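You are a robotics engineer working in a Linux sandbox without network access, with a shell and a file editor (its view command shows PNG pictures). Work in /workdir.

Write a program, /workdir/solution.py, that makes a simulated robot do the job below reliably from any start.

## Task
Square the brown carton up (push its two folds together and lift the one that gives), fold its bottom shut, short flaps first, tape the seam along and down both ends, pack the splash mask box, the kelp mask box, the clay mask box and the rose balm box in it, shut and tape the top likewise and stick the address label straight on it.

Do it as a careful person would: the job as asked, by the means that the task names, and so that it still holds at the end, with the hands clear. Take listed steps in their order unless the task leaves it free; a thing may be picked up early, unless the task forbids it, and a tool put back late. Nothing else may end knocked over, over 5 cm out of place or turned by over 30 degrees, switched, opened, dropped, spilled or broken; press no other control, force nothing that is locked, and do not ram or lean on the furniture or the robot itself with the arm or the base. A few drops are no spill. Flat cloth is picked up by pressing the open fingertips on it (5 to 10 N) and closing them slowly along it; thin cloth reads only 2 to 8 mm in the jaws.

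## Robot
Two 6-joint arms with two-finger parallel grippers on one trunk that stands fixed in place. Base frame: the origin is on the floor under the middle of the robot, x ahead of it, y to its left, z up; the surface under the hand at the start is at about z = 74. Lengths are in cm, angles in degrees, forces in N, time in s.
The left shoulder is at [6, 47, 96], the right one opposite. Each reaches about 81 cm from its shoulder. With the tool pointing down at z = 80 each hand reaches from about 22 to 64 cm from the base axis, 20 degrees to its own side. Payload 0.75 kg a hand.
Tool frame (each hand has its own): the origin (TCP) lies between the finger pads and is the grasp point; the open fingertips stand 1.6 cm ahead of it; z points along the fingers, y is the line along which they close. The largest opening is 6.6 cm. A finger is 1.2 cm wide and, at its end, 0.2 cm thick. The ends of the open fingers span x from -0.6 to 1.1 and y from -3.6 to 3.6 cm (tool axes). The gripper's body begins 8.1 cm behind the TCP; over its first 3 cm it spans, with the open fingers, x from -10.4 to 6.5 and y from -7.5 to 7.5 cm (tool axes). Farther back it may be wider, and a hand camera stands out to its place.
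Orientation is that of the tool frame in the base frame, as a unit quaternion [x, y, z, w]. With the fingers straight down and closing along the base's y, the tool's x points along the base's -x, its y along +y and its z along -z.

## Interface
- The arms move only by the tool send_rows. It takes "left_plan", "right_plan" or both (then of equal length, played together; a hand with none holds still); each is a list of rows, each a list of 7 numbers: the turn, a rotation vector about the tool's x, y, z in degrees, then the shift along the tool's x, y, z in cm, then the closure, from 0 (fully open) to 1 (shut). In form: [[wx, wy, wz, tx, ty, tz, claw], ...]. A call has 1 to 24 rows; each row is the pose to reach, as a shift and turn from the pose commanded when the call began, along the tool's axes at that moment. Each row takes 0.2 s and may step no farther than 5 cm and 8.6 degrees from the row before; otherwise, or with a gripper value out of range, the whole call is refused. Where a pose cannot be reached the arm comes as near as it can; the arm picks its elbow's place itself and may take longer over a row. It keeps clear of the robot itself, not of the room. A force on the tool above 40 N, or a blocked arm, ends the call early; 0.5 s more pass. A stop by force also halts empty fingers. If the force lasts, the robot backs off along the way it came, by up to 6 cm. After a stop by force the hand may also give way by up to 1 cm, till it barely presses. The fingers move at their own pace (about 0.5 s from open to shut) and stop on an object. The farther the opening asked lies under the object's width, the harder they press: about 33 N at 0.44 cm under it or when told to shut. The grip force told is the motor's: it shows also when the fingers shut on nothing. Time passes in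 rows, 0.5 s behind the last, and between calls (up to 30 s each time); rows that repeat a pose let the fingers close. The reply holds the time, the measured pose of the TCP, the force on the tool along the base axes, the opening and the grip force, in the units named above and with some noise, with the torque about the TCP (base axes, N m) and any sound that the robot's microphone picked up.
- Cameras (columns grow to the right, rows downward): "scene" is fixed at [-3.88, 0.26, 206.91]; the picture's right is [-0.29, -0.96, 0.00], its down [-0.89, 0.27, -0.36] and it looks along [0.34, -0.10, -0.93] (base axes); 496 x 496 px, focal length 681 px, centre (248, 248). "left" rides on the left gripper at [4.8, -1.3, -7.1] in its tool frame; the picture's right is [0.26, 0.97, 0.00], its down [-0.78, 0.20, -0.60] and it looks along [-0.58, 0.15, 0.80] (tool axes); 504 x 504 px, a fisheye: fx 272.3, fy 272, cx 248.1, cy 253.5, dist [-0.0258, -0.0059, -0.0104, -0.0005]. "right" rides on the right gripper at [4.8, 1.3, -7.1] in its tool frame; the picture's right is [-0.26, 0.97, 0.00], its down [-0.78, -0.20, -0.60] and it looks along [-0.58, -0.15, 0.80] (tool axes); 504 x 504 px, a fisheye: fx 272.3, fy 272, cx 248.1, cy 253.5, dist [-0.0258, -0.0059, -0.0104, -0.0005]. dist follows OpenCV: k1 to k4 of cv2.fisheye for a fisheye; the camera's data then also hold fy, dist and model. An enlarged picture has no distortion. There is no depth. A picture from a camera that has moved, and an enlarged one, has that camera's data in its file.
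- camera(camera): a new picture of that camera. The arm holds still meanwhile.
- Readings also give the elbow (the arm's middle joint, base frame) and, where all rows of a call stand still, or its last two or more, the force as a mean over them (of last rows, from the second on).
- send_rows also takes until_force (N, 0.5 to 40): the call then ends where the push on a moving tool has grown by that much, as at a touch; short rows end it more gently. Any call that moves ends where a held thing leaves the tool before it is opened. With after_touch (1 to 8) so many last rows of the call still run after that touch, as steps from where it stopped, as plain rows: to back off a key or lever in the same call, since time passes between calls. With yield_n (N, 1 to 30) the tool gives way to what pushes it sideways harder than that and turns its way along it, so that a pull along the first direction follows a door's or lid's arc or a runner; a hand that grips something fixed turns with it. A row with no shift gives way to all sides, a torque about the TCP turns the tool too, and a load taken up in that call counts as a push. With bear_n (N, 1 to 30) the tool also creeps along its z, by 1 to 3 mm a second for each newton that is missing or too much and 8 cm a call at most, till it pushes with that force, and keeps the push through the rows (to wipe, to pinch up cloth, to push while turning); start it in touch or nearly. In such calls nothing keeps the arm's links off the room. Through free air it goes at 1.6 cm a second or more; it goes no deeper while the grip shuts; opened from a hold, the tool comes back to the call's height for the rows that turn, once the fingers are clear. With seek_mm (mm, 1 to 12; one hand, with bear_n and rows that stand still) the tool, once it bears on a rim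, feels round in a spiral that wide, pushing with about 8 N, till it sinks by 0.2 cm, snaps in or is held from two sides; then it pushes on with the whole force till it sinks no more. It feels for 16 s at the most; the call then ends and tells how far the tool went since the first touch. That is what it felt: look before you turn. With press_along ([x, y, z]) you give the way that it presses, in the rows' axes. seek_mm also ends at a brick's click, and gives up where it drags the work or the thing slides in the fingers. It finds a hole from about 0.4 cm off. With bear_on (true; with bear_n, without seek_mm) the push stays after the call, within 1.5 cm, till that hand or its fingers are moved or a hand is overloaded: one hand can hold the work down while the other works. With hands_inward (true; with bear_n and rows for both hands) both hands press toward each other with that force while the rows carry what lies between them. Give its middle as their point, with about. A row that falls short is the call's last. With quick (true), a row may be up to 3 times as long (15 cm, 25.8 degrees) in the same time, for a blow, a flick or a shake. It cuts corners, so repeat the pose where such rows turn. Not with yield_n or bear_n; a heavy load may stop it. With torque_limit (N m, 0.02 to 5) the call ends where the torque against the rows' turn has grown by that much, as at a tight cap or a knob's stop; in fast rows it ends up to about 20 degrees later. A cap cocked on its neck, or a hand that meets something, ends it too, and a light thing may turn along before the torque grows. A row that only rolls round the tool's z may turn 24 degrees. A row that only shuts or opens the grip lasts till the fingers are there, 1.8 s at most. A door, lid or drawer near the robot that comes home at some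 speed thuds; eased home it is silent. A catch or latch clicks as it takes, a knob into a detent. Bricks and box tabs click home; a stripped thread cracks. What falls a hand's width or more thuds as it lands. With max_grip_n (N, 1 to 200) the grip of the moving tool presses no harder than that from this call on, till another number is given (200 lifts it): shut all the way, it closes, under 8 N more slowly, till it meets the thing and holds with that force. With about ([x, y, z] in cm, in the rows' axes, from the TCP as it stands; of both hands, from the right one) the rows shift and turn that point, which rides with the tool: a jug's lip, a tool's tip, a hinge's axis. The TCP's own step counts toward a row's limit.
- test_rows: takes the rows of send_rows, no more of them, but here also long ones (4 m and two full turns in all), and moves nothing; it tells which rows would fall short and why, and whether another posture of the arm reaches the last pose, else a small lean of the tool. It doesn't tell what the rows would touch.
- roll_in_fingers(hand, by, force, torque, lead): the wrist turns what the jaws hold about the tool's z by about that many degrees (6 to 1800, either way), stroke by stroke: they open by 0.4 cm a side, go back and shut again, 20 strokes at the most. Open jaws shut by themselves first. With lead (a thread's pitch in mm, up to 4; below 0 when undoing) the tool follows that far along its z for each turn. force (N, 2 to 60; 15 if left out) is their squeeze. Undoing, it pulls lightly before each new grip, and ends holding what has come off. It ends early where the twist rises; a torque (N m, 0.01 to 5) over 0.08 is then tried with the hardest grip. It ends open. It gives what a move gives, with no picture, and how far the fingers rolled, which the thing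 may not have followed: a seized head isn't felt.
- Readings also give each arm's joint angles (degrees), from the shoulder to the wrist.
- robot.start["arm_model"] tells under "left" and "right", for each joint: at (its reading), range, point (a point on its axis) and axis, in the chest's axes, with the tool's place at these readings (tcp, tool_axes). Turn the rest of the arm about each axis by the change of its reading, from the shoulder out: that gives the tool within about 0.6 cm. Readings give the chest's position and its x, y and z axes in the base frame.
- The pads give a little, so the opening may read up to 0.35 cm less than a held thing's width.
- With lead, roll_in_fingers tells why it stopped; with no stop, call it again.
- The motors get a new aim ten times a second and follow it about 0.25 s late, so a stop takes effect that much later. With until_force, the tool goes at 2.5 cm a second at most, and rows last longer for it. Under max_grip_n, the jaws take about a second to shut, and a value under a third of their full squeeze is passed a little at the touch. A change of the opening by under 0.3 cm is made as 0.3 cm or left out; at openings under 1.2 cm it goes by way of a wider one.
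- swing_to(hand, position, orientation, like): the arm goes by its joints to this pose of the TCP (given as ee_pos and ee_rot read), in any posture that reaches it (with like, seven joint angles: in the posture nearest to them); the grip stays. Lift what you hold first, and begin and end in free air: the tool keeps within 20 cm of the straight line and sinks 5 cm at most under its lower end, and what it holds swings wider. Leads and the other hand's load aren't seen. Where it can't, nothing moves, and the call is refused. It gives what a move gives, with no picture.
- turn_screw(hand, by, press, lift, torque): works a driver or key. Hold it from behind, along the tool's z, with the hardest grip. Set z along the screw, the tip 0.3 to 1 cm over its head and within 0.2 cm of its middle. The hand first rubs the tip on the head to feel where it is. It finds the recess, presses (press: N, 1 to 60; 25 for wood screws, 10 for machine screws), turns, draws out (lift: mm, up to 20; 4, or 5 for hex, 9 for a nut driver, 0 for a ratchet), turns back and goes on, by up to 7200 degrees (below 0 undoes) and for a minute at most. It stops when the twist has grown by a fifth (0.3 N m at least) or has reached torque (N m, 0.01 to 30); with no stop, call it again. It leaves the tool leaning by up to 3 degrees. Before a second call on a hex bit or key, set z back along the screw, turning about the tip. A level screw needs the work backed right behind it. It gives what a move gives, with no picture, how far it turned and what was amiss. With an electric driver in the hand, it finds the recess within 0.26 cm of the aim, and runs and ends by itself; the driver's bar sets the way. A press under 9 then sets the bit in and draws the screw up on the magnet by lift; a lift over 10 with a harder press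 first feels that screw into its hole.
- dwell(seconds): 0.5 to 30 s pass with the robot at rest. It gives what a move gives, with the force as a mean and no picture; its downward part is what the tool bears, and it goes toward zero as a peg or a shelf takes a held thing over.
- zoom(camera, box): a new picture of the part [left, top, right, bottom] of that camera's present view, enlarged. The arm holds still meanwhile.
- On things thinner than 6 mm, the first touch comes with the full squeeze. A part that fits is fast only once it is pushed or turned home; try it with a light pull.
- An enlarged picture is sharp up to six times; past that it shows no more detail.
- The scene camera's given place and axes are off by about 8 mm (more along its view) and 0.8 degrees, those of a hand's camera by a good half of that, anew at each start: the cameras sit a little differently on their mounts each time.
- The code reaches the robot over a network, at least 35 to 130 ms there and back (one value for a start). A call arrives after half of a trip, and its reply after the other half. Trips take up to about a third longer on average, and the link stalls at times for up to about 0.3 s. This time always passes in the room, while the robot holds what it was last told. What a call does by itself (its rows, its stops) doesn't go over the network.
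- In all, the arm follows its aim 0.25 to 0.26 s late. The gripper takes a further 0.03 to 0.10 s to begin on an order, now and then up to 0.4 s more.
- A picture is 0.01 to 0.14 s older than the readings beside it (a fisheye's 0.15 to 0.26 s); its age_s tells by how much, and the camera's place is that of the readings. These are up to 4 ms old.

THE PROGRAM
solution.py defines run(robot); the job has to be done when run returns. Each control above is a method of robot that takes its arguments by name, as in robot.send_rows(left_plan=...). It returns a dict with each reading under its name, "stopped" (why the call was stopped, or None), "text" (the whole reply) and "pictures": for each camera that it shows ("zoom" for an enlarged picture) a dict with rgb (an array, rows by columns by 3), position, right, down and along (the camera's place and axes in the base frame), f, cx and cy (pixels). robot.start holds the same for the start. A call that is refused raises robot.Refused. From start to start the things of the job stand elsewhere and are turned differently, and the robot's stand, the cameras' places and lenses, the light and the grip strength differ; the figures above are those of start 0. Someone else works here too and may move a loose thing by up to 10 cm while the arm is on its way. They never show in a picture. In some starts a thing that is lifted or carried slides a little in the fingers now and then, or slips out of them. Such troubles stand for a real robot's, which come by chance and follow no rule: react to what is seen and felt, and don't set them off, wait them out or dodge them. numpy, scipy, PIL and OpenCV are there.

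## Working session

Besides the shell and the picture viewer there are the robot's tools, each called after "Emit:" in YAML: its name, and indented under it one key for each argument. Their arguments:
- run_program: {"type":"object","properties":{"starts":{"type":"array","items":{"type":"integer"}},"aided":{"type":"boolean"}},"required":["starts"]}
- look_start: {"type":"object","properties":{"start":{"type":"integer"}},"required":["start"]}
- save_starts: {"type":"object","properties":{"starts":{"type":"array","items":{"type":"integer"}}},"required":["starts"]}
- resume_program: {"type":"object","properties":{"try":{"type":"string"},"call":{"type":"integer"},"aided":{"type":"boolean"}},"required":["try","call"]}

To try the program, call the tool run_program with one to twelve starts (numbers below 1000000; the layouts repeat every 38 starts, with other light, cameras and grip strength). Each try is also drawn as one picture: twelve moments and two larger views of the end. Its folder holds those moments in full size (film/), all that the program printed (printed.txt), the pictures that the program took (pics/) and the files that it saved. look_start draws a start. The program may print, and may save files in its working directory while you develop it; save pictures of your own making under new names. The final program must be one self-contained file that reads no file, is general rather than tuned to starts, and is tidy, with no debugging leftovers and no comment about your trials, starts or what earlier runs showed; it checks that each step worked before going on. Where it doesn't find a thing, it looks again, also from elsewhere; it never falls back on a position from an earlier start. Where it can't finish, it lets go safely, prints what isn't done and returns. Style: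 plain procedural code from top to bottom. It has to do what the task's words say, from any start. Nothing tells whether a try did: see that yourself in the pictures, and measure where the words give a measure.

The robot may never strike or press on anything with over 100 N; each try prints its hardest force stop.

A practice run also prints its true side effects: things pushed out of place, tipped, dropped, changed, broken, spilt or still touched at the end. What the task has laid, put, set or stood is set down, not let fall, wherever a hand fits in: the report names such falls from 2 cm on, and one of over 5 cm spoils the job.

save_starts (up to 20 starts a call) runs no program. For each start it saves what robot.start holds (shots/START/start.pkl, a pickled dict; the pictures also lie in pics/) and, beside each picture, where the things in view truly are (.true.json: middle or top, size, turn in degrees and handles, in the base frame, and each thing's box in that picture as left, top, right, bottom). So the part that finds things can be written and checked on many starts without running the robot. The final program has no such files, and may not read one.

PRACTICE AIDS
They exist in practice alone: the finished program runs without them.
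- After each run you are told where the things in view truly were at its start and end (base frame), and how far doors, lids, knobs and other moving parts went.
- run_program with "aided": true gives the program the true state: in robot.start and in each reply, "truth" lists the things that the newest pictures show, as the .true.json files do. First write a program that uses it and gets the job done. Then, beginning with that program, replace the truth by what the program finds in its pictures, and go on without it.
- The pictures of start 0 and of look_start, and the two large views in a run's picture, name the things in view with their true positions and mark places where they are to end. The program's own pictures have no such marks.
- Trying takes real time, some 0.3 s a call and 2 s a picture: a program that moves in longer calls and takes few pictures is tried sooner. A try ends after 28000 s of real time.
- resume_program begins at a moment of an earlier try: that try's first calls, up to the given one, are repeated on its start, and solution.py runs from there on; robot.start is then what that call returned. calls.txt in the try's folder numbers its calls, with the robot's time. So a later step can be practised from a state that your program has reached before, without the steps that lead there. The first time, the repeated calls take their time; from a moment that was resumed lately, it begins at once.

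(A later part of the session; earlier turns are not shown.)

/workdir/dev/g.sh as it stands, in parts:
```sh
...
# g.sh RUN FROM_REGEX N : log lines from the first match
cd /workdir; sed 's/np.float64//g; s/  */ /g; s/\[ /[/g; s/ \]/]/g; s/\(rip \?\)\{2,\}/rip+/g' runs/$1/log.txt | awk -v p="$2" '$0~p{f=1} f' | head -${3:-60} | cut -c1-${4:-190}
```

```bash
cd /workdir; f() { sed -n "$2p" runs/$1/log.txt | sed 's/np.float64//g; s/  */ /g; s/\[ /[/g; s/ \]/]/g; s/\(rip \?\)\{2,\}/rip+/g' | cut -c1-170; }; echo 28; f 110_start28 178,204; echo; echo 13; f 110_start13 214,312
```

```text
28
see 1488.5 [39.98 -10.16 -33.28] corner 89.8 [53. 93. 53. 93.] 0.62
 true 1488.5 C[35.5, -16.5, 79.7]y147t90 ftf=53 kbf=90 ktf=53 kw=90 lbf=90 ltf=87 lw=90 rtf=87 rw=90
confirm 1503.7 gun True [59.12 -49.03 12.08] d [0.02 -0.02 -0.17] 0.69
gripped t1509.5 r tip[52.33 -53.39 75.17] lag[-0.07 0.18 -0.] r[-0.1 -0.3 -0.7] push[0. 0. 0.] F[0.7 -1. 1.5] w2.19 q[-14. 31. 116. 67. 15. 88.] 
holding t1535.1 l tip[34.53 -6.69 86.] lag[0.02 0.1 0.2] r[-0.4 -0.4 -0.1] push[0. 0. -16.] F[2.9 -3.8 16.9] w6.55 q[68. 39. 73. -25. 44. 49.] 
 1535.1 C[35.5, -16.5, 79.7]y147t90 ftf=90 ktf=90 kw=90 ltf=90 lw=90 rtf=90 rw=90
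 gun fit [-1.02 4.64 1.56 0.22 0.01 0.41] 0.61
16.4 0.7 -5 r0 [16. -0.2 -0.2] L-4 ax [-2. 2.] mine [16.3 -0.4 -0.4] F [4. 3. -4.] w 2.17 
12.4 0.7 -5 r1 [12.2 0.1 0.9] L-4 ax [0. 0.] mine [12.2 0.1 0.7] F [5. 2. -5.] w 2.17 rip
12.2 4.0 -5 r1 [12.2 -0.1 4.1] L-3 ax [0. 0.] mine [12. -0.1 4.] F [5. -0. -7.] w 2.19 rip+
12.2 5.5 -5 r1 [11.3 0.5 6.2] L-4 ax [-1. -0.] mine [11.1 0.4 6.1] F [3. 1. -3.] w 2.19 iprip+
10.0 6.8 -5 r0 [10.3 -0.6 6.7] L-2 ax [-1. 1.] mine [10.3 -0.7 6.6] F [1. 1. -1.] w 2.17 iprip+
-2.0 6.8 -5 r4 [-3. -0.5 6.7] L-4 ax [1. 1.] mine [-2.8 -0.3 6.5] F [2. 3. 0.] w 2.17 iprip+
-11.3 6.8 44 r4 [-12.3 -0.5 6.3] L46 ax [0. 1.] mine [-11.6 0.1 6.2] F [3. -2. -4.] w 2.17 iprip+
-13.0 6.8 54 r0 [-12.8 0.1 7.3] L59 ax [1. 0.] mine [-12.2 0.7 7.3] F [4. -3. -4.] w 2.17 iprip+
-13.5 4.6 68 r0 [-13.4 -0. 4.9] L72 ax [0. 0.] mine [-12.7 0.4 5.1] F [3. -2. -3.] w 2.17 iprip+
-12.4 4.6 68 r1 [-12.8 -0.5 4.4] L72 ax [0. 1.] mine [-11.9 0.2 4.8] F [-9. 3. -5.] w 2.19 iprip+
-11.9 1.8 68 r2 [-12.9 -0.5 1.2] L69 ax [-0. 0.] mine [-11.5 0.1 2.3] F [-7. -1. -2.] w 2.22 iprip+
-11.9 1.0 68 r0 [-12.8 -0.6 0.4] L69 ax [-1. 0.] mine [-11.5 0. 1.5] F [-7. -1. -2.] w 2.22 iprip+
 ! 1591.9 {'heard': 'snap, rip, snap, rip'}
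 ! 1593.9 {'heard': 'snap'}
-19.4 12.0 24 r2 [-20.3 -0.5 10.9] L24 ax [2. 1.] mine [-18.7 -0.3 11.] F [0. -1. -7.] w 2.23 ripsnap
heard 4 4 rip+snap, rip, snap, ripsnap
confirm 1630.6 gun True [58.88 -48.3 15.76] d [-0.24 0.73 3.69] 0.69
see 1646.5 [39.97 -10.13 -33.3] corner 89.9 [90. 90. 90. 90.] 0.46
 true 1646.5 C[35.5, -16.4, 79.7]y147t90 ftf=90 ktf=90 kw=90 ltf=90 lw=90 rtf=90 rw=90
strip [-0.02 0.02] 0.60

13
-12.4 4.6 68 r1 [-12.8 -0.9 3.2] L68 ax [-2. -1.] mine [-12.1 0.4 4.8] F [-7. 1. -4.] w 2.24 iprip+
-12.1 1.8 68 r0 [-13. -1.8 -0.6] L65 ax [-5. -2.] mine [-11.7 -0.1 1.7] F [-7. -2. -3.] w 2.31 iprip+
-13.4 1.8 68 r0 [-13.2 -1.9 -0.5] L66 ax [-7. -2.] mine [-11.9 -0.3 1.7] F [3. -3. -3.] w 2.31 iprip+
-12.4 4.6 68 r0 [-13.1 -2. 2.1] L65 ax [-7. -2.] mine [-11.6 0. 4.5] F [-10. 4. -6.] w 2.31 iprip+
-11.6 1.8 68 r0 [-13.1 -2.4 -0.7] L64 ax [-10. -4.] mine [-11.3 0. 2.1] F [-9. 0. -3.] w 2.35 iprip+
-13.4 1.8 68 r0 [-13.6 -2.9 -0.8] L64 ax [-11. -3.] mine [-11.8 -0.4 1.8] F [2. -3. -3.] w 2.35 iprip+
-12.4 4.6 68 r0 [-13. -2.9 2.] L64 ax [-12. -4.] mine [-11.2 -0.1 4.6] F [-9. 2. -6.] w 2.35 iprip+
-11.2 1.8 68 r0 [-11.2 -3.8 -0.5] L64 ax [-17. -5.] mine [-8.9 -0. 2.3] F [-6. -1. -2.] w 2.38 iprip+
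-13.4 1.8 68 r0 [-14. -3.6 -0.6] L64 ax [-15. -4.] mine [-12. 0.1 2.] F [3. -2. -4.] w 2.35 iprip+
TROUBLE the tape does not stick to the end of the carton 1677.8
 t1677.8 l tip[40.36 -3.46 86.04] lag[-0.28 -0.28 0.02] r[-0.4 -0.4 0.1] push[0. 0. -14.] F[0.9 0.1 15.3] w0.0 q[43. 41. 76. 58. 48. -124.] 
 t1677.8 r tip[16.7 6.98 90.35] lag[-1.22 0.64 -0.23] r[-2.3 -3.5 0.5] push[-0.4 -0.6 4.] F[1.3 -3.1 -3.5] w2.35 q[101. 47. 78. -81. 82. 45.] 
 ! 1701.2 {'heard': 'snap'}
confirm 1717.1 gun True [59.79 -43.95 5.57] d [1.46 -0.09 -1.85] 0.69
see 1733.6 [41.32 -10.83 -27.25] corner 89.7 [73. 14. 102. 83.] 0.44
 true 1733.6 C[37.5, -17.7, 79.7]y153t90 ftf=90 ktf=90 kw=90 ltf=90 lw=90 rtf=92 rw=90
slide [40. -10.5 -34.] room 1.8 [7.3 14.17 0.]
0 span -0.2 [-0.42 -0.17 0.01] [-0.12 0.37 0.39]
 1771.8 C[37.5, -17.6, 79.7]y153t90 ftf=90 ktf=90 kw=90 ltf=90 lw=90 rtf=92 rw=90
1 span -0.2 [-0.38 -0.27 0.] [-0.02 0.21 0.22]
 1773.5 C[35.5, -16.7, 79.7]y146t90 ftf=90 ktf=90 kw=90 ltf=90 lw=90 rtf=92 rw=90
see 1791.5 [40.01 -10.31 -33.58] corner 89.6 [73. 14. 102. 83.] 0.40
 true 1791.5 C[35.4, -16.8, 79.7]y146t90 ftf=90 ktf=90 kw=90 ltf=90 lw=90 rtf=92 rw=90
confirm 1817.3 gun True [59.79 -43.96 5.54] d [-0.01 -0.01 -0.03] 0.69
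gripped t1823.4 r tip[52.32 -47.45 74.88] lag[-0.03 0.05 0.01] r[0.2 -0.1 -0.4] push[0. 0. 0.] F[0.4 1. 1.9] w2.18 q[-2. 30. 113. 10. 16. 164.] 
holding t1850.3 l tip[34.64 -6.71 85.88] lag[-0.04 -0.01 0.19] r[0.1 0.3 0.4] push[0. 0. -16.] F[2. -4.7 13.5] w6.6 q[68. 39. 72. -24. 45. 48.] 
 1850.3 C[35.4, -16.8, 79.7]y146t90 ftf=90 ktf=90 kw=90 ltf=90 lw=90 rtf=92 rw=90
 gun fit [-0.22 3.05 -0.5 0.07 -0.02 0.73] 0.63
16.4 0.7 -5 r0 [15.9 -0.2 0.2] L-6 ax [0. 1.] mine [16.2 -0.2 -0.1] F [3. 4. -4.] w 2.18 
12.4 0.7 -5 r1 [12.3 -0.2 0.6] L-4 ax [0. 0.] mine [12.2 -0.1 0.5] F [6. 3. -5.] w 2.18 rip
12.2 4.0 -5 r2 [12.3 -0.1 3.7] L-3 ax [1. 0.] mine [11.6 0. 3.7] F [4. 1. -7.] w 2.21 iprip+
12.2 5.5 -5 r0 [12.4 0.2 5.3] L-3 ax [-2. 0.] mine [11.6 0. 5.2] F [5. -1. -6.] w 2.21 iprip+
10.0 6.8 -5 r1 [9.9 -0.5 6.8] L-4 ax [2. 1.] mine [10.1 -0.1 6.6] F [2. 1. 3.] w 2.18 iprip+
-2.0 6.8 -5 r4 [-3. -0.7 6.9] L-5 ax [2. 1.] mine [-2.7 -0.2 6.5] F [2. 3. 1.] w 2.18 iprip+
-11.3 6.8 44 r4 [-12.1 -0.9 6.2] L46 ax [1. 1.] mine [-11.7 -0.2 5.9] F [1. -3. -3.] w 2.18 iprip+
-13.0 6.8 54 r0 [-12.8 0.2 6.8] L57 ax [1. -1.] mine [-12.3 0.4 6.9] F [2. -3. -4.] w 2.18 iprip+
-13.5 4.6 68 r0 [-13.2 0. 4.5] L71 ax [1. -1.] mine [-12.8 0.3 4.8] F [4. -1. -3.] w 2.18 iprip+
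-12.4 4.6 68 r1 [-12.7 -0.7 3.8] L69 ax [-1. -1.] mine [-11.9 0.2 4.6] F [-9. 3. -5.] w 2.21 iprip+
-11.9 1.8 68 r2 [-12.8 -1. 0.8] L67 ax [-2. -2.] mine [-11.6 0.2 2.1] F [-7. 0. -2.] w 2.24 iprip+
 ! 1906.2 {'heard': 'snap, rip'}
-11.9 1.0 68 r1 [-12.8 -1.5 -0.2] L67 ax [-4. -2.] mine [-11.4 0.1 1.3] F [-7. 1. -2.] w 2.24 nap, rip
 ! 1910.8 {'heard': 'snap'}
-19.4 12.0 24 r0 [-20.2 -0.4 11.1] L23 ax [-2. -1.] mine [-18.5 -0.2 11.3] F [1. -1. -6.] w 2.24 ripsnap
heard 4 4 rip+snap, ripsnap
TROUBLE the tape broke on its way 1921.5
 t1921.5 l tip[40.72 -4.07 94.1] lag[-0.11 0.08 -0.04] r[-0.1 0.6 0.] push[0. 0. 0.] F[-0.2 -0.1 -1.6] w0.0 q[43. 38. 67. 50. 58. -110.] 
 t1921.5 r tip[21.18 4.71 109.04] lag[-0.62 0.63 0.51] r[-1.5 -2.5 0.3] push[1.1 1.7 4.] F[0.9 -2.5 -5.2] w2.24 q[89. 15. 75. -45. 66. 32.] 
confirm 1954.2 gun True [60.46 -44.13 5.] d [0.67 -0.17 -0.53] 0.68
see 1970.6 [40.01 -10.32 -33.69] corner 89.6 [45. 58. 101. 92.] 0.45
 true 1970.6 C[35.4, -16.7, 79.7]y146t90 ftf=90 ktf=90 kw=90 ltf=90 lw=90 rtf=92 rw=90
confirm 2001.0 gun True [60.45 -44.14 4.87] d [-0.01 -0. -0.13] 0.69
gripped t2005.2 r tip[52.94 -47.57 74.9] lag[-0.03 0.09 -0.01] r[-0.2 -0.3 -0.2] push[0. 0. 0.] F[0.3 0.8 4.1] w2.18 q[-2. 31. 111. 7. 17. 167.] 
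holding t2032.1 l tip[34.59 -6.7 85.88] lag[0.01 -0.01 0.19] r[0. 0.5 0.2] push[0. 0. -16.] F[2.2 -3.4 13.5] w6.56 q[68. 39. 72. -23. 45. 47.] 
 2032.1 C[35.4, -16.7, 79.7]y146t90 ftf=90 ktf=90 kw=90 ltf=90 lw=90 rtf=92 rw=90
 gun fit [-0.13 4.75 -0.52 0.19 -0.07 0.4] 0.67
16.4 0.7 -5 r0 [15.9 -0.2 -0.] L-5 ax [0. 1.] mine [16.1 -0.2 -0.3] F [3. 4. -4.] w 2.18 
12.4 0.7 -5 r1 [12.1 0. 1.3] L-5 ax [-2. 0.] mine [12.4 -0. 1.] F [7. 4. -3.] w 2.18 rip
12.4 4.0 -5 r2 [12.5 -0.2 4.3] L-4 ax [1. 0.] mine [12. -0.1 4.2] F [5. -1. -7.] w 2.21 iprip+
12.4 5.5 -5 r1 [11.4 0.4 6.4] L-5 ax [-1. -0.] mine [11.1 0.4 6.2] F [3. -0. -3.] w 2.21 iprip+
10.0 6.8 -5 r0 [10. -0.7 6.9] L-3 ax [2. 1.] mine [10.1 -0.6 6.5] F [1. 1. 0.] w 2.18 iprip+
-2.0 6.8 -5 r1 [-3.3 -0.6 6.9] L-5 ax [1. 1.] mine [-3. -0.3 6.5] F [2. 3. -1.] w 2.18 iprip+
 ! 2068.4 {'heard': 'snap'}
-11.3 6.8 44 r2 [-12.4 -0.6 6.4] L45 ax [1. -0.] mine [-11.8 -0.1 6.2] F [2. -2. -4.] w 2.18 aprip+
-13.0 6.8 54 r0 [-13. -0.1 7.7] L58 ax [1. -1.] mine [-12.4 0.4 7.5] F [3. -3. -4.] w 2.18 aprip+
-13.5 4.6 68 r0 [-13.5 0.2 5.5] L72 ax [2. -1.] mine [-12.8 0.5 5.3] F [3. -3. -3.] w 2.18 aprip+
-14.2 4.6 68 r0 [-14.2 -0.3 5.1] L72 ax [1. -0.] mine [-13.5 0.2 5.1] F [3. -3. -3.] w 2.18 aprip+
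-12.4 4.6 68 r1 [-12.7 -0.3 5.] L71 ax [1. -0.] mine [-11.9 0.3 5.3] F [-7. 3. -5.] w 2.18 iprip+
-11.9 1.8 68 r1 [-12.7 -0.9 1.7] L69 ax [-1. -1.] mine [-11.7 0. 2.3] F [-7. 0. -1.] w 2.21 iprip+
-11.9 1.0 68 r1 [-12.7 -0.9 1.] L69 ax [-1. -1.] mine [-11.6 0.1 1.7] F [-8. 0. -2.] w 2.21 iprip+
 ! 2094.0 {'heard': 'snap'}
-19.4 12.0 24 r0 [-20.2 -0.7 11.9] L24 ax [1. 0.] mine [-18.7 -0.3 11.7] F [2. -1. -6.] w 2.24 pripsnap
heard 1 2 rip+snaprip+snap
TROUBLE the tape broke on its way 2104.6
 t2104.6 l tip[40.93 -3.78 94.08] lag[-0.3 -0.21 -0.02] r[-0.3 0.6 0.3] push[0. 0. 0.] F[-1.2 0.3 -1.1] w0.0 q[42. 38. 67. 50. 58. -111.] 
 t2104.6 r tip[20.63 4.41 109.51] lag[-0.32 0.67 0.14] r[-1.4 -2.6 0.2] push[0.6 0.9 4.] F[0.4 -1. -6.1] w2.24 q[89. 16. 73. -44. 69. 30.] 
confirm 2138.0 gun True [61.25 -44.52 5.21] d [0.8 -0.38 0.33] 0.67
see 2154.3 [40.03 -10.32 -33.7] corner 89.6 [45. 58. 101. 96.] 0.45
 true 2154.3 C[35.5, -16.8, 79.7]y146t90 ftf=90 ktf=90 kw=90 ltf=90 lw=90 rtf=92 rw=90
confirm 2185.8 gun True [61.25 -44.52 5.14] d [0. -0. -0.07] 0.66
gripped t2191.8 r tip[53.61 -47.89 74.95] lag[0.18 0.08 -0.01] r[0.2 0.2 -0.4] push[0. 0. 0.] F[1.9 0. 0.2] w2.21 q[-4. 32. 111. 24. 15. 143.] 
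holding t2218.4 l tip[34.72 -6.74 85.89] lag[-0.09 0.03 0.17] r[-0.3 0. 0.3] push[0. 0. -16.] F[0.3 -1.3 17.] w6.6 q[68. 39. 72. -24. 45. 48.] 
 2218.4 C[35.5, -16.8, 79.7]y146t90 ftf=90 ktf=90 kw=90 ltf=90 lw=90 rtf=92 rw=90
 gun fit [-1.71 3.45 4.31 -0.07 0.1 0.54] 0.63
16.4 0.7 -5 r0 [16.1 -0.3 -0.] L-5 ax [0. 1.] mine [16.3 -0.2 -0.3] F [4. 4. -4.] w 2.18 
12.4 0.7 -5 r1 [12.2 -0.1 0.9] L-4 ax [-0. 0.] mine [12.1 0. 0.7] F [8. 3. -4.] w 2.18 rip
12.1 4.0 -5 r2 [12.3 -0.5 4.] L-2 ax [3. 0.] mine [11.6 -0.2 4.1] F [5. -0. -7.] w 2.21 iprip+
12.1 5.5 -5 r0 [11.5 0.1 6.2] L-3 ax [1. -0.] mine [11.1 0.2 6.] F [2. -0. -3.] w 2.21 iprip+
10.0 6.8 -5 r0 [10.2 -0.9 6.8] L-2 ax [2. 1.] mine [9.9 -0.7 6.7] F [-1. -0. -2.] w 2.18 iprip+
-2.0 6.8 -5 r4 [-3. -0.8 6.8] L-4 ax [2. 1.] mine [-2.9 -0.3 6.6] F [1. 3. 1.] w 2.18 iprip+
-11.3 6.8 44 r4 [-12. -1. 6.4] L46 ax [1. 1.] mine [-11.8 -0.2 6.] F [2. -3. -4.] w 2.18 iprip+
-13.0 6.8 54 r0 [-12.7 -0.2 7.6] L59 ax [1. 0.] mine [-12.3 0.5 7.2] F [2. -3. -4.] w 2.18 iprip+
-13.5 4.6 68 r0 [-13.2 -0.2 5.6] L73 ax [1. 0.] mine [-12.8 0.5 5.3] F [4. -3. -4.] w 2.18 iprip+
-14.2 4.6 68 r0 [-13.8 -0.5 5.3] L73 ax [1. 1.] mine [-13.4 0.2 5.1] F [4. -4. -4.] w 2.18 iprip+
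-12.4 4.6 68 r1 [-12.7 -0.7 4.6] L71 ax [-0. 0.] mine [-12. 0.3 5.] F [-6. 1. -5.] w 2.18 iprip+
-12.0 1.8 68 r1 [-12.9 -1.1 1.5] L69 ax [-1. 0.] mine [-11.8 0. 2.3] F [-6. 0. -2.] w 2.21 iprip+
-12.0 1.0 68 r1 [-12.8 -1.3 0.7] L69 ax [-2. -0.] mine [-11.7 0. 1.5] F [-6. -1. -1.] w 2.21 iprip+
 ! 2280.7 {'heard': 'snap'}
-19.4 12.0 24 r0 [-19.9 -0.9 11.5] L24 ax [0. 1.] mine [-18.6 -0.2 11.4] F [-0. -0. -7.] w 2.21 pripsnap
heard 4 4 rip+snap
```

```bash
cd /workdir; cat dev/dev.py | head -120; ls runs/110_start28; cat runs/110_start28/*.txt | grep -i "tape" | head
```

```text
# ======== dev only
import pickle,time,os
np.set_printoptions(precision=2,suppress=True,linewidth=170)
def save(name='state'):
    dwell(.5);pickle.dump({k:v for k,v in S.__dict__.items() if k not in ('robot','reply')},open(name+'.pkl','wb'));print('SAVED',name,S.reply['t'])
def load(robot,path):
    S.__dict__.update(pickle.load(open('/workdir/runs/'+path+'.pkl','rb')));S.robot=robot;S.reply=robot.start
    S.taped=getattr(S,'taped',set());S.nudge=getattr(S,'nudge',0);S.peeled=getattr(S,'peeled',False)
    S.point=getattr(S,'point',{h:TIP for h in HANDS})
    if 'left_ee_pos' not in S.reply: dwell(.5)
def slim(v):
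    return SimpleNamespace(**{k:x for k,x in v.__dict__.items() if k not in ('tone','depth')})
def truth(cams=('scene',)):
    t={}
    for c in cams: t.update({k['name']:k for k in S.robot.camera(camera=c).get('truth') or []})
    return t
def log(*a):
    with open('log.txt','a') as f: print(*a,file=f)
def tell(tag='',cams=('scene',)):
    t=truth(cams);o=[]
    for n,v in t.items():
        w=n.split()
        if n=='brown carton': o.insert(0,f"C{v['centre']}y{v['yaw']:.0f}t{v['tilt']}")
        elif n.startswith('brown carton') and 'now' in v and abs(v['now'])>1.5: o.append(''.join(k[0] for k in [w[2].replace('back','k')]+w[3:])+f"={v['now']:.0f}")
    log(tag,S.reply['t'],' '.join(o[:1]+sorted(o[1:])))
def status(h,tag=''):
    log(f"{tag} t{S.reply['t']} {h[0]} tip{tip_of(h)} lag{lag(h)} r{rotvec(pose_of(h)[1]@S.aim[h][1].T).round(1)} push{S.push[h].round(1)} F{vec(*S.reply[h+'_contact_force'])} w{width(h)} q{joints(h).round(0)}",(S.reply['stopped'] or '')[:30])
_take=take
def take(r):
    _take(r)
    odd={k:v for k,v in r.items() if k not in ('text','pictures','truth','t') and v is not None and not any(w in k for w in ('ee_','force','torque','width','joint','elbow','chest','still press','stops so far','stopped in'))}
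    if odd and odd!={'heard':'rip'}: log('  !',r['t'],str(odd)[:170])
_fit=fit
def fit(*a,**k):
    r=_fit(*a,**k);S.last_fit=r;return r
_confirm=confirm
def confirm(name,views):
    x=S.spot[name];ok=_confirm(name,views);log('confirm',S.reply['t'],name[:6],ok,S.spot[name],'d',S.spot[name][:3]-x[:3],'%.2f'%S.last_fit[1]);return ok
_see=see_carton
def see_carton(*a,**k):
    v=_see(*a,**k);log('see',S.reply['t'],S.spot['carton'],'corner %.1f'%S.corner,np.round(S.upper),'%.2f'%S.last_fit[1]);tell('   true');return v
def true_gun(t):
    from scipy.optimize import least_squares
    d=vec(*t['handles'][0])-vec(*t['centre'])
    def res(w):
        M=turn(w);A=M[:,0];y=heading(t['yaw'])
        return np.r_[(M@vec(-9.34,-1.7,0)-d)/.05,(np.degrees(np.arccos(np.clip(M[2,2],-1,1)))-t['tilt'])/.3,(A[0]*y[1]-A[1]*y[0])/(.005*np.hypot(*A[:2])+.002)]
    M=turn(least_squares(res,rotvec(held_gun()[1])).x)
    return vec(*t['centre'])+M@vec(3.15,.77,0),M
def where(tag='',cams=('scene','right','left')):
    t={}
    for c in cams:
        t.update(truth((c,)))
        if 'red tape gun' in t and 'brown carton inside top' in t: break
    if 'brown carton inside top' in t: k=t['brown carton inside top'];S.true_frame=vec(*k['centre'][:2],74+STANCES[S.stance]),about_z(carton_frame()[1][0,0]*0+S.spot['carton'][2]+wrap(k['yaw']-S.spot['carton'][2],180))
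    if 'red tape gun' not in t: return log(tag,'no truth')
    c,M=true_gun(t['red tape gun']);F=getattr(S,'true_frame',carton_frame());r=F[1].T@(c+M@ROLLER-F[0]);G=F[1].T@M;f=carton_frame()
    log(tag,r.round(1),'L%.0f'%np.degrees(np.arctan2(G[0,0],-G[2,0])),'ax',np.degrees(G[::2,2]).round(),'mine',(f[1].T@(attach(held_gun(),(ROLLER,np.eye(3)))[0]-f[0])).round(1),'F',(f[1].T@vec(*S.reply['right_contact_force'])).round(),'w',width('right'),S.heard[-8:]);S.heard=''
calls.txt
film
film.png
log.txt
pics
printed.txt
s0.pkl
s1.pkl
s2.pkl
s3.pkl
s4.pkl
s5.pkl
s6.pkl
s7.pkl
s8.pkl
s9.pkl
solution.py
== 4 tape the bottom 680.2 cpu 90
== 8 tape the top 1440.6 cpu 125
The carton is packed, taped and labelled.
```

```bash
cd /workdir; f() { sed -n "$2p" runs/$1/log.txt | sed 's/np.float64//g; s/  */ /g; s/\[ /[/g; s/ \]/]/g; s/\(rip \?\)\{2,\}/rip+/g' | cut -c1-170; }; f 110_start19 200,290; echo; f 110_start13 198,214; sed -n '/GUN =/,/^$/p;/ROLLER/p' src/b_vision.py src/c_fit.py src/d_things.py | head -30
```

```text
 1707.6 C[33.9, -9.3, 79.7]y158t90 ftf=53 kbf=90 ktf=53 kw=90 lbf=90 ltf=87 lw=90 rtf=87 rw=90
3 span -0.1 [-0.61 -0.4 0.1] [-0.01 0. 0.06]
 1712.0 C[35.9, -16.7, 79.7]y145t90 ftf=53 kbf=90 ktf=53 kw=90 lbf=90 ltf=87 lw=90 rtf=87 rw=90
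see 1730.2 [40.18 -10.34 -34.31] corner 90.0 [53. 86. 53. 91.] 0.63
 true 1730.2 C[35.8, -16.8, 79.7]y145t90 ftf=53 ktf=53 kw=90 lbf=90 ltf=87 lw=90 rtf=87 rw=90
confirm 1746.1 gun True [50.2 -45.08 27.05] d [-0.01 0.01 -0.05] 0.67
gripped t1752.7 r tip[44.66 -50.82 74.71] lag[0.02 -0.12 0.11] r[0. 0.3 -0.] push[0. 0. 0.] F[-2.2 0.2 3.4] w2.19 q[-17. 25. 131. 86. 20. 55.] 
holding t1777.9 l tip[34.91 -6.66 85.69] lag[-0.1 -0.02 0.16] r[-0.5 0.4 0.3] push[0. 0. -16.] F[3.1 -6.7 12.] w6.57 q[67. 39. 72. -23. 44. 47.] 
 1777.9 C[35.8, -16.8, 79.7]y145t90 fbf=90 ftf=90 ktf=90 kw=90 ltf=90 lw=90 rtf=90 rw=90
 gun fit [-0.33 4.32 0.23 0.25 0.09 0.4] 0.70
16.4 0.7 -5 r0 [16.2 -0.7 0.1] L-5 ax [2. 1.] mine [16.1 -0.5 -0.6] F [3. 3. -4.] w 2.18 
12.4 0.7 -5 r0 [12.5 -0.1 1.2] L-4 ax [-1. 0.] mine [12.1 0. 0.7] F [6. 3. -4.] w 2.19 
12.1 4.0 -5 r2 [12.6 -0.2 4.4] L-3 ax [-3. 0.] mine [11.6 -0.1 4.1] F [5. 1. -7.] w 2.22 rip+
12.1 5.5 -5 r1 [11.7 0.3 6.5] L-3 ax [-0. -0.] mine [10.8 0.4 6.2] F [3. -0. -2.] w 2.22 iprip+
10.0 6.8 -5 r0 [10.2 -0.8 7.1] L-4 ax [-0. 1.] mine [10.1 -0.6 6.5] F [1. 1. 0.] w 2.19 iprip+
-2.0 6.8 -5 r3 [-2.8 -0.3 7.] L-5 ax [-0. 0.] mine [-2.8 -0.2 6.5] F [1. 3. -1.] w 2.18 iprip+
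 ! 1806.8 {'heard': 'snap, rip'}
 ! 1821.2 {'heard': 'rip, rip'}
-11.3 6.8 44 r4 [-11.8 -0.4 6.5] L46 ax [-0. 0.] mine [-11.7 -0. 6.2] F [3. -2. -4.] w 2.18 rip, rip
-13.0 6.8 54 r0 [-12.8 0.1 7.4] L57 ax [0. 0.] mine [-12.5 0.5 7.2] F [3. -3. -4.] w 2.18 rip, rip
-13.5 4.6 68 r0 [-13. 0.1 5.2] L72 ax [0. -0.] mine [-12.9 0.6 5.1] F [3. -4. -4.] w 2.18 rip, rip
-12.4 4.6 68 r1 [-12.5 -0.4 4.4] L70 ax [-1. -0.] mine [-11.9 0.2 5.] F [-8. 3. -5.] w 2.2 , rip+
-11.9 1.8 68 r2 [-12.5 -0.6 0.9] L67 ax [-2. -1.] mine [-11.3 0.1 2.3] F [-6. 0. -2.] w 2.3 iprip+
 ! 1837.6 {'heard': 'snap, rip'}
-11.9 1.0 68 r1 [-12.5 -0.9 -0.3] L66 ax [-2. -0.] mine [-11.2 -0.1 1.5] F [-5. -2. -2.] w 2.32 nap, rip
 ! 1842.3 {'heard': 'snap'}
-19.4 12.0 24 r0 [-20.9 -0.3 11.1] L21 ax [-0. 0.] mine [-18.7 -0.4 11.2] F [-1. 1. -5.] w 2.33 ripsnap
heard 3 4 rip+snap, rip+, rip+snap, ripsnap
TROUBLE the tape broke on its way 1853.3
 t1853.3 l tip[40.98 -3.98 93.79] lag[-0.12 -0.05 0.07] r[-0.1 0.9 -0.1] push[0. 0. 0.] F[1.2 -1.2 -2.1] w0.0 q[42. 39. 65. 50. 60. -111.] 
 t1853.3 r tip[21.07 4.87 108.78] lag[-0.33 0.64 0.65] r[-2. -2.5 0.3] push[0.3 0.4 4.] F[0.2 -0.1 -5.6] w2.33 q[89. 17. 73. -44. 69. 31.] 
confirm 1889.2 gun True [50.57 -45.2 26.36] d [0.36 -0.11 -0.68] 0.68
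see 1906.0 [40.15 -10.27 -34.48] corner 89.7 [44. 94. 92. 92.] 0.49
 true 1906.0 C[35.8, -16.8, 79.7]y145t90 ftf=90 ktf=90 kw=90 ltf=90 lw=90 rtf=90 rw=90
confirm 1922.6 gun True [50.56 -45.19 26.34] d [-0.01 0.01 -0.03] 0.68
gripped t1928.9 r tip[44.81 -50.87 74.91] lag[0.15 -0.11 -0.09] r[0.2 0. -0.2] push[0. 0. 0.] F[1.3 -0.8 -0.3] w2.18 q[-17. 25. 131. 86. 20. 55.] 
holding t1954.3 l tip[34.69 -6.61 85.66] lag[0.1 0.03 0.19] r[-0.3 0.3 0.3] push[0. 0. -16.] F[0.1 -1.1 16.3] w6.59 q[67. 39. 73. -23. 44. 47.] 
 1954.3 C[35.8, -16.8, 79.7]y145t90 fbf=90 ftf=90 ktf=90 kw=90 ltf=90 lw=90 rtf=90 rw=90
 gun fit [0.31 7.26 0.99 0.27 0.04 0.03] 0.64
16.4 0.7 -5 r0 [15.6 -0.7 0.3] L-7 ax [0. 1.] mine [15.7 -0.5 -0.5] F [3. 4. -4.] w 2.17 
12.4 0.7 -5 r0 [12.7 0.1 1.4] L-5 ax [-2. -0.] mine [12.3 0.1 0.8] F [6. 3. -4.] w 2.19 
12.3 4.0 -5 r2 [12.7 -0.1 4.7] L-4 ax [-0. -0.] mine [12. -0.1 4.2] F [5. 1. -7.] w 2.2 rip+
12.3 5.5 -5 r1 [11.9 -0. 6.5] L-4 ax [1. -0.] mine [11.1 0.2 6.1] F [2. 1. -3.] w 2.2 iprip+
10.0 6.8 -5 r0 [10.7 -0.8 7.] L-4 ax [0. 1.] mine [10.6 -0.5 6.4] F [2. 3. 1.] w 2.18 iprip+
 ! 1982.1 {'heard': 'snap'}
-2.0 6.8 -5 r1 [-2.8 -0.2 7.] L-5 ax [-2. 1.] mine [-2.7 -0.2 6.4] F [0. 3. 0.] w 2.17 pripsnap
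 ! 1998.2 {'heard': 'rip, rip'}
-11.3 6.8 44 r4 [-12. -0.2 6.3] L45 ax [0. -0.] mine [-11.6 0.1 6.1] F [2. -2. -4.] w 2.17 rip, rip
-13.0 6.8 54 r0 [-12.8 0.3 7.] L56 ax [0. -1.] mine [-12.3 0.5 7.1] F [2. -3. -5.] w 2.17 rip, rip
-13.5 4.6 68 r0 [-13.1 0.3 5.] L71 ax [0. -0.] mine [-12.6 0.4 5.1] F [4. -2. -3.] w 2.17 rip, rip
-12.4 4.6 68 r1 [-12.4 -0.1 3.8] L68 ax [0. -0.] mine [-11.5 0.2 4.9] F [-7. 1. -5.] w 2.21 , rip+
-11.5 1.8 68 r2 [-12.4 -0.2 0.4] L64 ax [-0. 0.] mine [-10.8 0.2 2.3] F [-7. -1. -3.] w 2.3 iprip+
 ! 2014.9 {'heard': 'snap, rip'}
-11.5 1.0 68 r1 [-12.3 -0.3 -0.5] L65 ax [-0. 0.] mine [-10.8 0.1 1.4] F [-7. -1. -2.] w 2.31 nap, rip
 ! 2019.5 {'heard': 'snap'}
-19.4 12.0 24 r0 [-21. -0.3 11.3] L20 ax [-1. -0.] mine [-18.7 -0.3 11.4] F [1. -1. -5.] w 2.29 ripsnap
heard 1 4 rip+snaprip+, rip+snap, ripsnap
TROUBLE the tape broke on its way 2031.2
 t2031.2 l tip[40.94 -3.89 94.33] lag[-0.1 -0.06 -0.48] r[-0.7 0.2 -0.1] push[0. 0. 0.] F[0.1 -0.6 -1.1] w0.0 q[42. 38. 66. 50. 59. -112.] 
 t2031.2 r tip[20.9 4.39 109.19] lag[-0.37 0.59 0.5] r[-1.4 -2.2 0.4] push[-0.2 -0.3 4.] F[-0.2 -0.8 -5.4] w2.28 q[88. 17. 70. -41. 72. 29.] 
confirm 2068.2 gun True [51.36 -45.64 25.33] d [0.8 -0.45 -1.] 0.69
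see 2085.1 [40.18 -10.28 -34.4] corner 89.4 [45. 94. 92. 94.] 0.49
 true 2085.1 C[35.9, -16.8, 79.7]y145t90 ftf=90 ktf=90 kw=90 ltf=90 lw=90 rtf=90 rw=90
confirm 2106.1 gun True [51.37 -45.63 25.39] d [0.01 0. 0.05] 0.68
gripped t2113.8 r tip[46.08 -51.13 75.21] lag[-0.4 -0.2 -0.38] r[0.3 -0.7 1.] push[0. 0. 0.] F[0.3 0.7 -0.5] w2.19 q[-17. 25. 129. 84. 21. 58.] 
 ! 2121.8 {'stopped': 'stopped in row 23 (right hand): the held thing left the tool; the commanded pose is now the measured one'}
TROUBLE the gun slipped out of the fingers 2121.8
 t2121.8 l tip[32.52 56.99 106.88] lag[0. 0. 0.] r[0. 0. 0.] push[0. 0. 0.] F[0.9 1.3 0.8] w6.6 q[-22. -20. 107. 2. 84. -1.] stopped in row 23 (right hand)
 t2121.8 r tip[61.08 -29.8 104.09] lag[0. 0. 0.] r[0. 0. 0.] push[0. 0. 0.] F[0. -0.2 -0.1] w0.0 q[5. 23. 70. 39. 62. -13.] stopped in row 23 (right hand)
see 2145.2 [40.19 -10.28 -34.45] corner 90.1 [45. 94. 79. 92.] 0.48
 true 2145.2 C[35.9, -16.8, 79.7]y145t90 ftf=90 ktf=90 kw=90 ltf=90 lw=90 rtf=90 rw=90
find gun None 0.56 next [] cpu 178
find gun [65.37 -27.19 -110.44 -0. 0.4 0.1] 0.56 next [] cpu 248
TROUBLE the tape gun is out of reach 2209.0
 t2209.0 l tip[32.67 56.8 107.77] lag[0.32 0.02 -0.25] r[0.4 -0.4 0.1] push[0. 0. 0.] F[-0.7 0.9 0.4] w6.6 q[-20. -21. 105. -0. 85. 0.] 
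 t2209.0 r tip[32.62 -56.67 107.6] lag[0.37 -0.15 -0.07] r[0.8 -1.1 -0.6] push[0. 0. 0.] F[-0.1 -0.1 -0.3] w6.6 q[-21. -21. 106. 1. 84. -0.] 
see 2226.8 [40.18 -10.28 -34.47] corner 90.0 [45. 93. 79. 92.] 0.48
 true 2226.8 C[35.9, -16.8, 79.7]y145t90 ftf=90 ktf=90 kw=90 ltf=90 lw=90 rtf=90 rw=90
TROUBLE the tape gun is out of reach 2233.6
 t2233.6 l tip[32.82 56.72 107.85] lag[0.17 0.1 -0.33] r[0.3 -0.4 -0.1] push[0. 0. 0.] F[1.8 0.8 0.7] w6.6 q[-20. -21. 105. -0. 85. 0.] 
 t2233.6 r tip[23.87 -28.14 98.02] lag[0.32 0.49 0.38] r[-1.2 -0.6 0.5] push[0. 0. 0.] F[1. 1.3 0.2] w6.6 q[48. -25. 128. -1. 66. -14.] 

gripped t1569.7 r tip[51.01 -47.57 74.9] lag[-0.06 0.02 -0.01] r[0.1 0.1 0.1] push[0. 0. 0.] F[-2.8 -0.3 0.2] w2.18 q[-2. 29. 116. 14. 15. 157.] 
holding t1598.2 l tip[34.35 -6.69 85.97] lag[-0.21 0.06 0.1] r[-0.9 0.4 0.5] push[0. 0. -16.] F[3. -6.6 11.6] w6.56 q[68. 39. 72. -25. 45. 51.] 
 1598.2 C[35.2, -16.6, 79.7]y148t90 ftf=88 ktf=90 kw=90 ltf=90 lw=90 rtf=92 rw=90
 gun fit [-0.02 3.12 -0.93 0.08 0.12 0.72] 0.64
16.4 0.7 -5 r0 [16.1 -0.5 -0.1] L-4 ax [-1. 1.] mine [16.2 -0.6 -0.3] F [3. 4. -4.] w 2.18 
12.4 0.7 -5 r1 [12.2 -0.1 0.1] L-4 ax [2. -0.] mine [12.3 0. 0.6] F [6. 4. -3.] w 2.18 rip
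12.3 4.0 -5 r0 [12.4 -0.1 3.2] L-3 ax [-1. 0.] mine [11.9 -0.1 3.8] F [4. 0. -6.] w 2.18 rip
13.4 4.0 -5 r0 [13.8 0.2 3.7] L-3 ax [-2. -0.] mine [13.6 -0. 4.3] F [-2. -4. -4.] w 2.18 rip
12.4 0.7 -5 r0 [12.2 0.4 0.] L-3 ax [-1. -0.] mine [11.7 0.3 0.8] F [7. 5. -4.] w 2.18 rip
11.7 4.0 -5 r1 [12.2 -0.1 2.9] L-2 ax [-0. 0.] mine [11.2 -0.1 3.7] F [6. 0. -7.] w 2.21 rip+
11.7 5.5 -5 r1 [12.2 -0.1 4.5] L-2 ax [-0. 0.] mine [11.2 -0.1 5.2] F [5. -0. -7.] w 2.21 iprip+
10.0 6.8 -5 r1 [10.3 -0.1 6.7] L-3 ax [1. 0.] mine [10.6 0.4 7.3] F [3. 2. 8.] w 2.18 iprip+
-2.0 6.8 -5 r4 [-2.3 -0.7 6.8] L-4 ax [2. 1.] mine [-2.1 -0. 7.2] F [2. 2. 7.] w 2.18 iprip+
-11.3 6.8 44 r4 [-10.2 -1. 6.8] L50 ax [-1. 1.] mine [-10.9 -0.2 6.5] F [2. -2. -0.] w 2.18 iprip+
-13.0 6.8 54 r0 [-11.8 -0.5 6.6] L59 ax [-1. 0.] mine [-12.2 0. 6.6] F [2. -2. -4.] w 2.18 iprip+
-13.5 4.6 68 r0 [-12.9 -0.5 4.3] L72 ax [0. -0.] mine [-13. 0.2 4.5] F [2. -3. -3.] w 2.18 iprip+
-12.4 4.6 68 r1 [-12.8 -0.9 3.2] L68 ax [-2. -1.] mine [-12.1 0.4 4.8] F [-7. 1. -4.] w 2.24 iprip+
ROLLER, ROLLER_RADIUS = vec(11.0, -5.87, 0), 1.25
GUN = rigid(drum(0, 0, 5.45, (-2.4, 2.4), 18), drum(0, 0, 3.9, (-2.45, 2.45), 14),
            drum(*ROLLER[:2], ROLLER_RADIUS, (-2.4, 2.4), 12),
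            drum(*ROLLER[:2], ROLLER_RADIUS, (-2.4, 2.4), 12),
            solid(corners((-18.65, -6), (-3.8, -1.6), (-1.2, 1.2)) + corners((-18.65, -6), (-3.3, -2.1), (-1.75, 1.75))))
# each thing's parts, how high its origin lies over the table, and the turns to try in looking for it
SHAPES = {'carton': (lying(2), 0, np.arange(-150, -29, 3.0)),
          'feeder': (rigid(block((-6, 6), (-5.6, 5.6), (0, 7.45))) + [(LABEL, LABEL_ON_FEEDER, np.eye(3))],
                     0, np.arange(-150, -29, 6.0)),
          'gun': (GUN, 2.9, np.arange(-60, 61, 4.0)),
          **{name: box_shape(size) for name, size in BOXES.items()}}
# how the things that are carried may lie after a fall
RESTS = {**{name: [box_shape(size) for size in sorted(set(permutations(sizes))) if size[0] >= size[1] and size[2] < 6]
            for name, sizes in BOXES.items()}, 'gun': [(GUN, 2.9, np.arange(-180, 180, 6.0))]}
STANCES = {'on its side': 0, 'on its flaps': HINGE[0] + FLAP, 'upright': HINGE[0] + CARD / 2}
```

```bash
cd /workdir; awk '{for(i=2;i<=NF;i++) if($i+0>1790 && $i+0<1812){print; break}}' runs/110_start19/calls.txt | cut -c1-150; head -3 runs/110_start19/calls.txt;  awk '{for(i=2;i<=NF;i++) if($i+0>2050 && $i+0<2072){print; break}}' runs/110_start13/calls.txt | cut -c1-150; cat dev/pics.py
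```

```text
1119 1790.3 s send_rows
1120 1791.3 s send_rows
1121 1792.6 s send_rows
1122 1792.7 s camera
1123 1792.8 s camera
1124 1792.9 s camera
1125 1794.0 s send_rows
1126 1794.1 s camera
1127 1794.2 s camera
1128 1794.4 s camera
1129 1795.4 s send_rows
1130 1796.7 s send_rows
1131 1797.9 s send_rows
1132 1799.1 s send_rows
1133 1799.2 s camera
1134 1799.4 s camera
1135 1799.5 s camera
1136 1800.8 s send_rows
1137 1802.2 s send_rows
1138 1803.6 s send_rows
1139 1805.2 s send_rows
1140 1805.4 s camera
1141 1805.5 s camera
1142 1805.6 s camera
1143 1806.8 s send_rows
1144 1807.8 s send_rows
1145 1809.0 s send_rows
1 4.2 s send_rows
2 4.3 s camera
3 4.5 s zoom
1426 2050.7 s send_rows
1427 2051.9 s send_rows
1428 2052.0 s camera
1429 2052.1 s camera
1430 2052.1 s camera
1431 2053.3 s send_rows
1432 2054.8 s send_rows
1433 2056.2 s send_rows
1434 2057.8 s send_rows
1435 2057.9 s camera
1436 2057.9 s camera
1437 2058.0 s camera
1438 2059.0 s send_rows
1439 2060.0 s send_rows
1440 2061.2 s send_rows
1441 2065.0 s send_rows
1442 2066.6 s send_rows
1443 2068.4 s send_rows
1444 2070.6 s send_rows
# pics.py RUN t0 t1 [cols] [size] [cams]: montage of the pictures taken between two times
import sys,glob,cv2,numpy as np,re,json,os
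r='/workdir/runs/'+sys.argv[1];t0,t1=map(float,sys.argv[2:4]);cols=int(sys.argv[4]) if len(sys.argv)>4 else 3;size=int(sys.argv[5]) if len(sys.argv)>5 else 400;cams=sys.argv[6] if len(sys.argv)>6 else 'zlr'
calls=[l.split() for l in open(r+'/calls.txt')];fs=[]
files=sorted(glob.glob(r+'/pics/*.png'),key=lambda f:int(os.path.basename(f).split('_')[0]))
files=files[3:];T=[float(c[1]) for c in calls if c[3] in('camera','zoom')][-len(files):]
for f,t in zip(files,T):
    n,c=os.path.basename(f)[:-4].split('_')[:2]
    if t0<=t<=t1 and c[0] in cams: fs.append(f)
print([os.path.basename(f) for f in fs]);ims=[cv2.resize(cv2.imread(f),(size,size),interpolation=cv2.INTER_AREA) for f in fs][:24]
ims+=[np.zeros_like(ims[0])]*(-len(ims)%cols);cv2.imwrite('/workdir/view/a.png',np.vstack([np.hstack(ims[i:i+cols]) for i in range(0,len(ims),cols)]))
```

```bash
cd /workdir; python3 dev/pics.py 110_start19 1799 1824 3 450 lr; ls runs/110_start19/pics | wc -l
```

```text
['1180_right.png', '1181_left.png', '1187_right.png', '1188_left.png']
724
```

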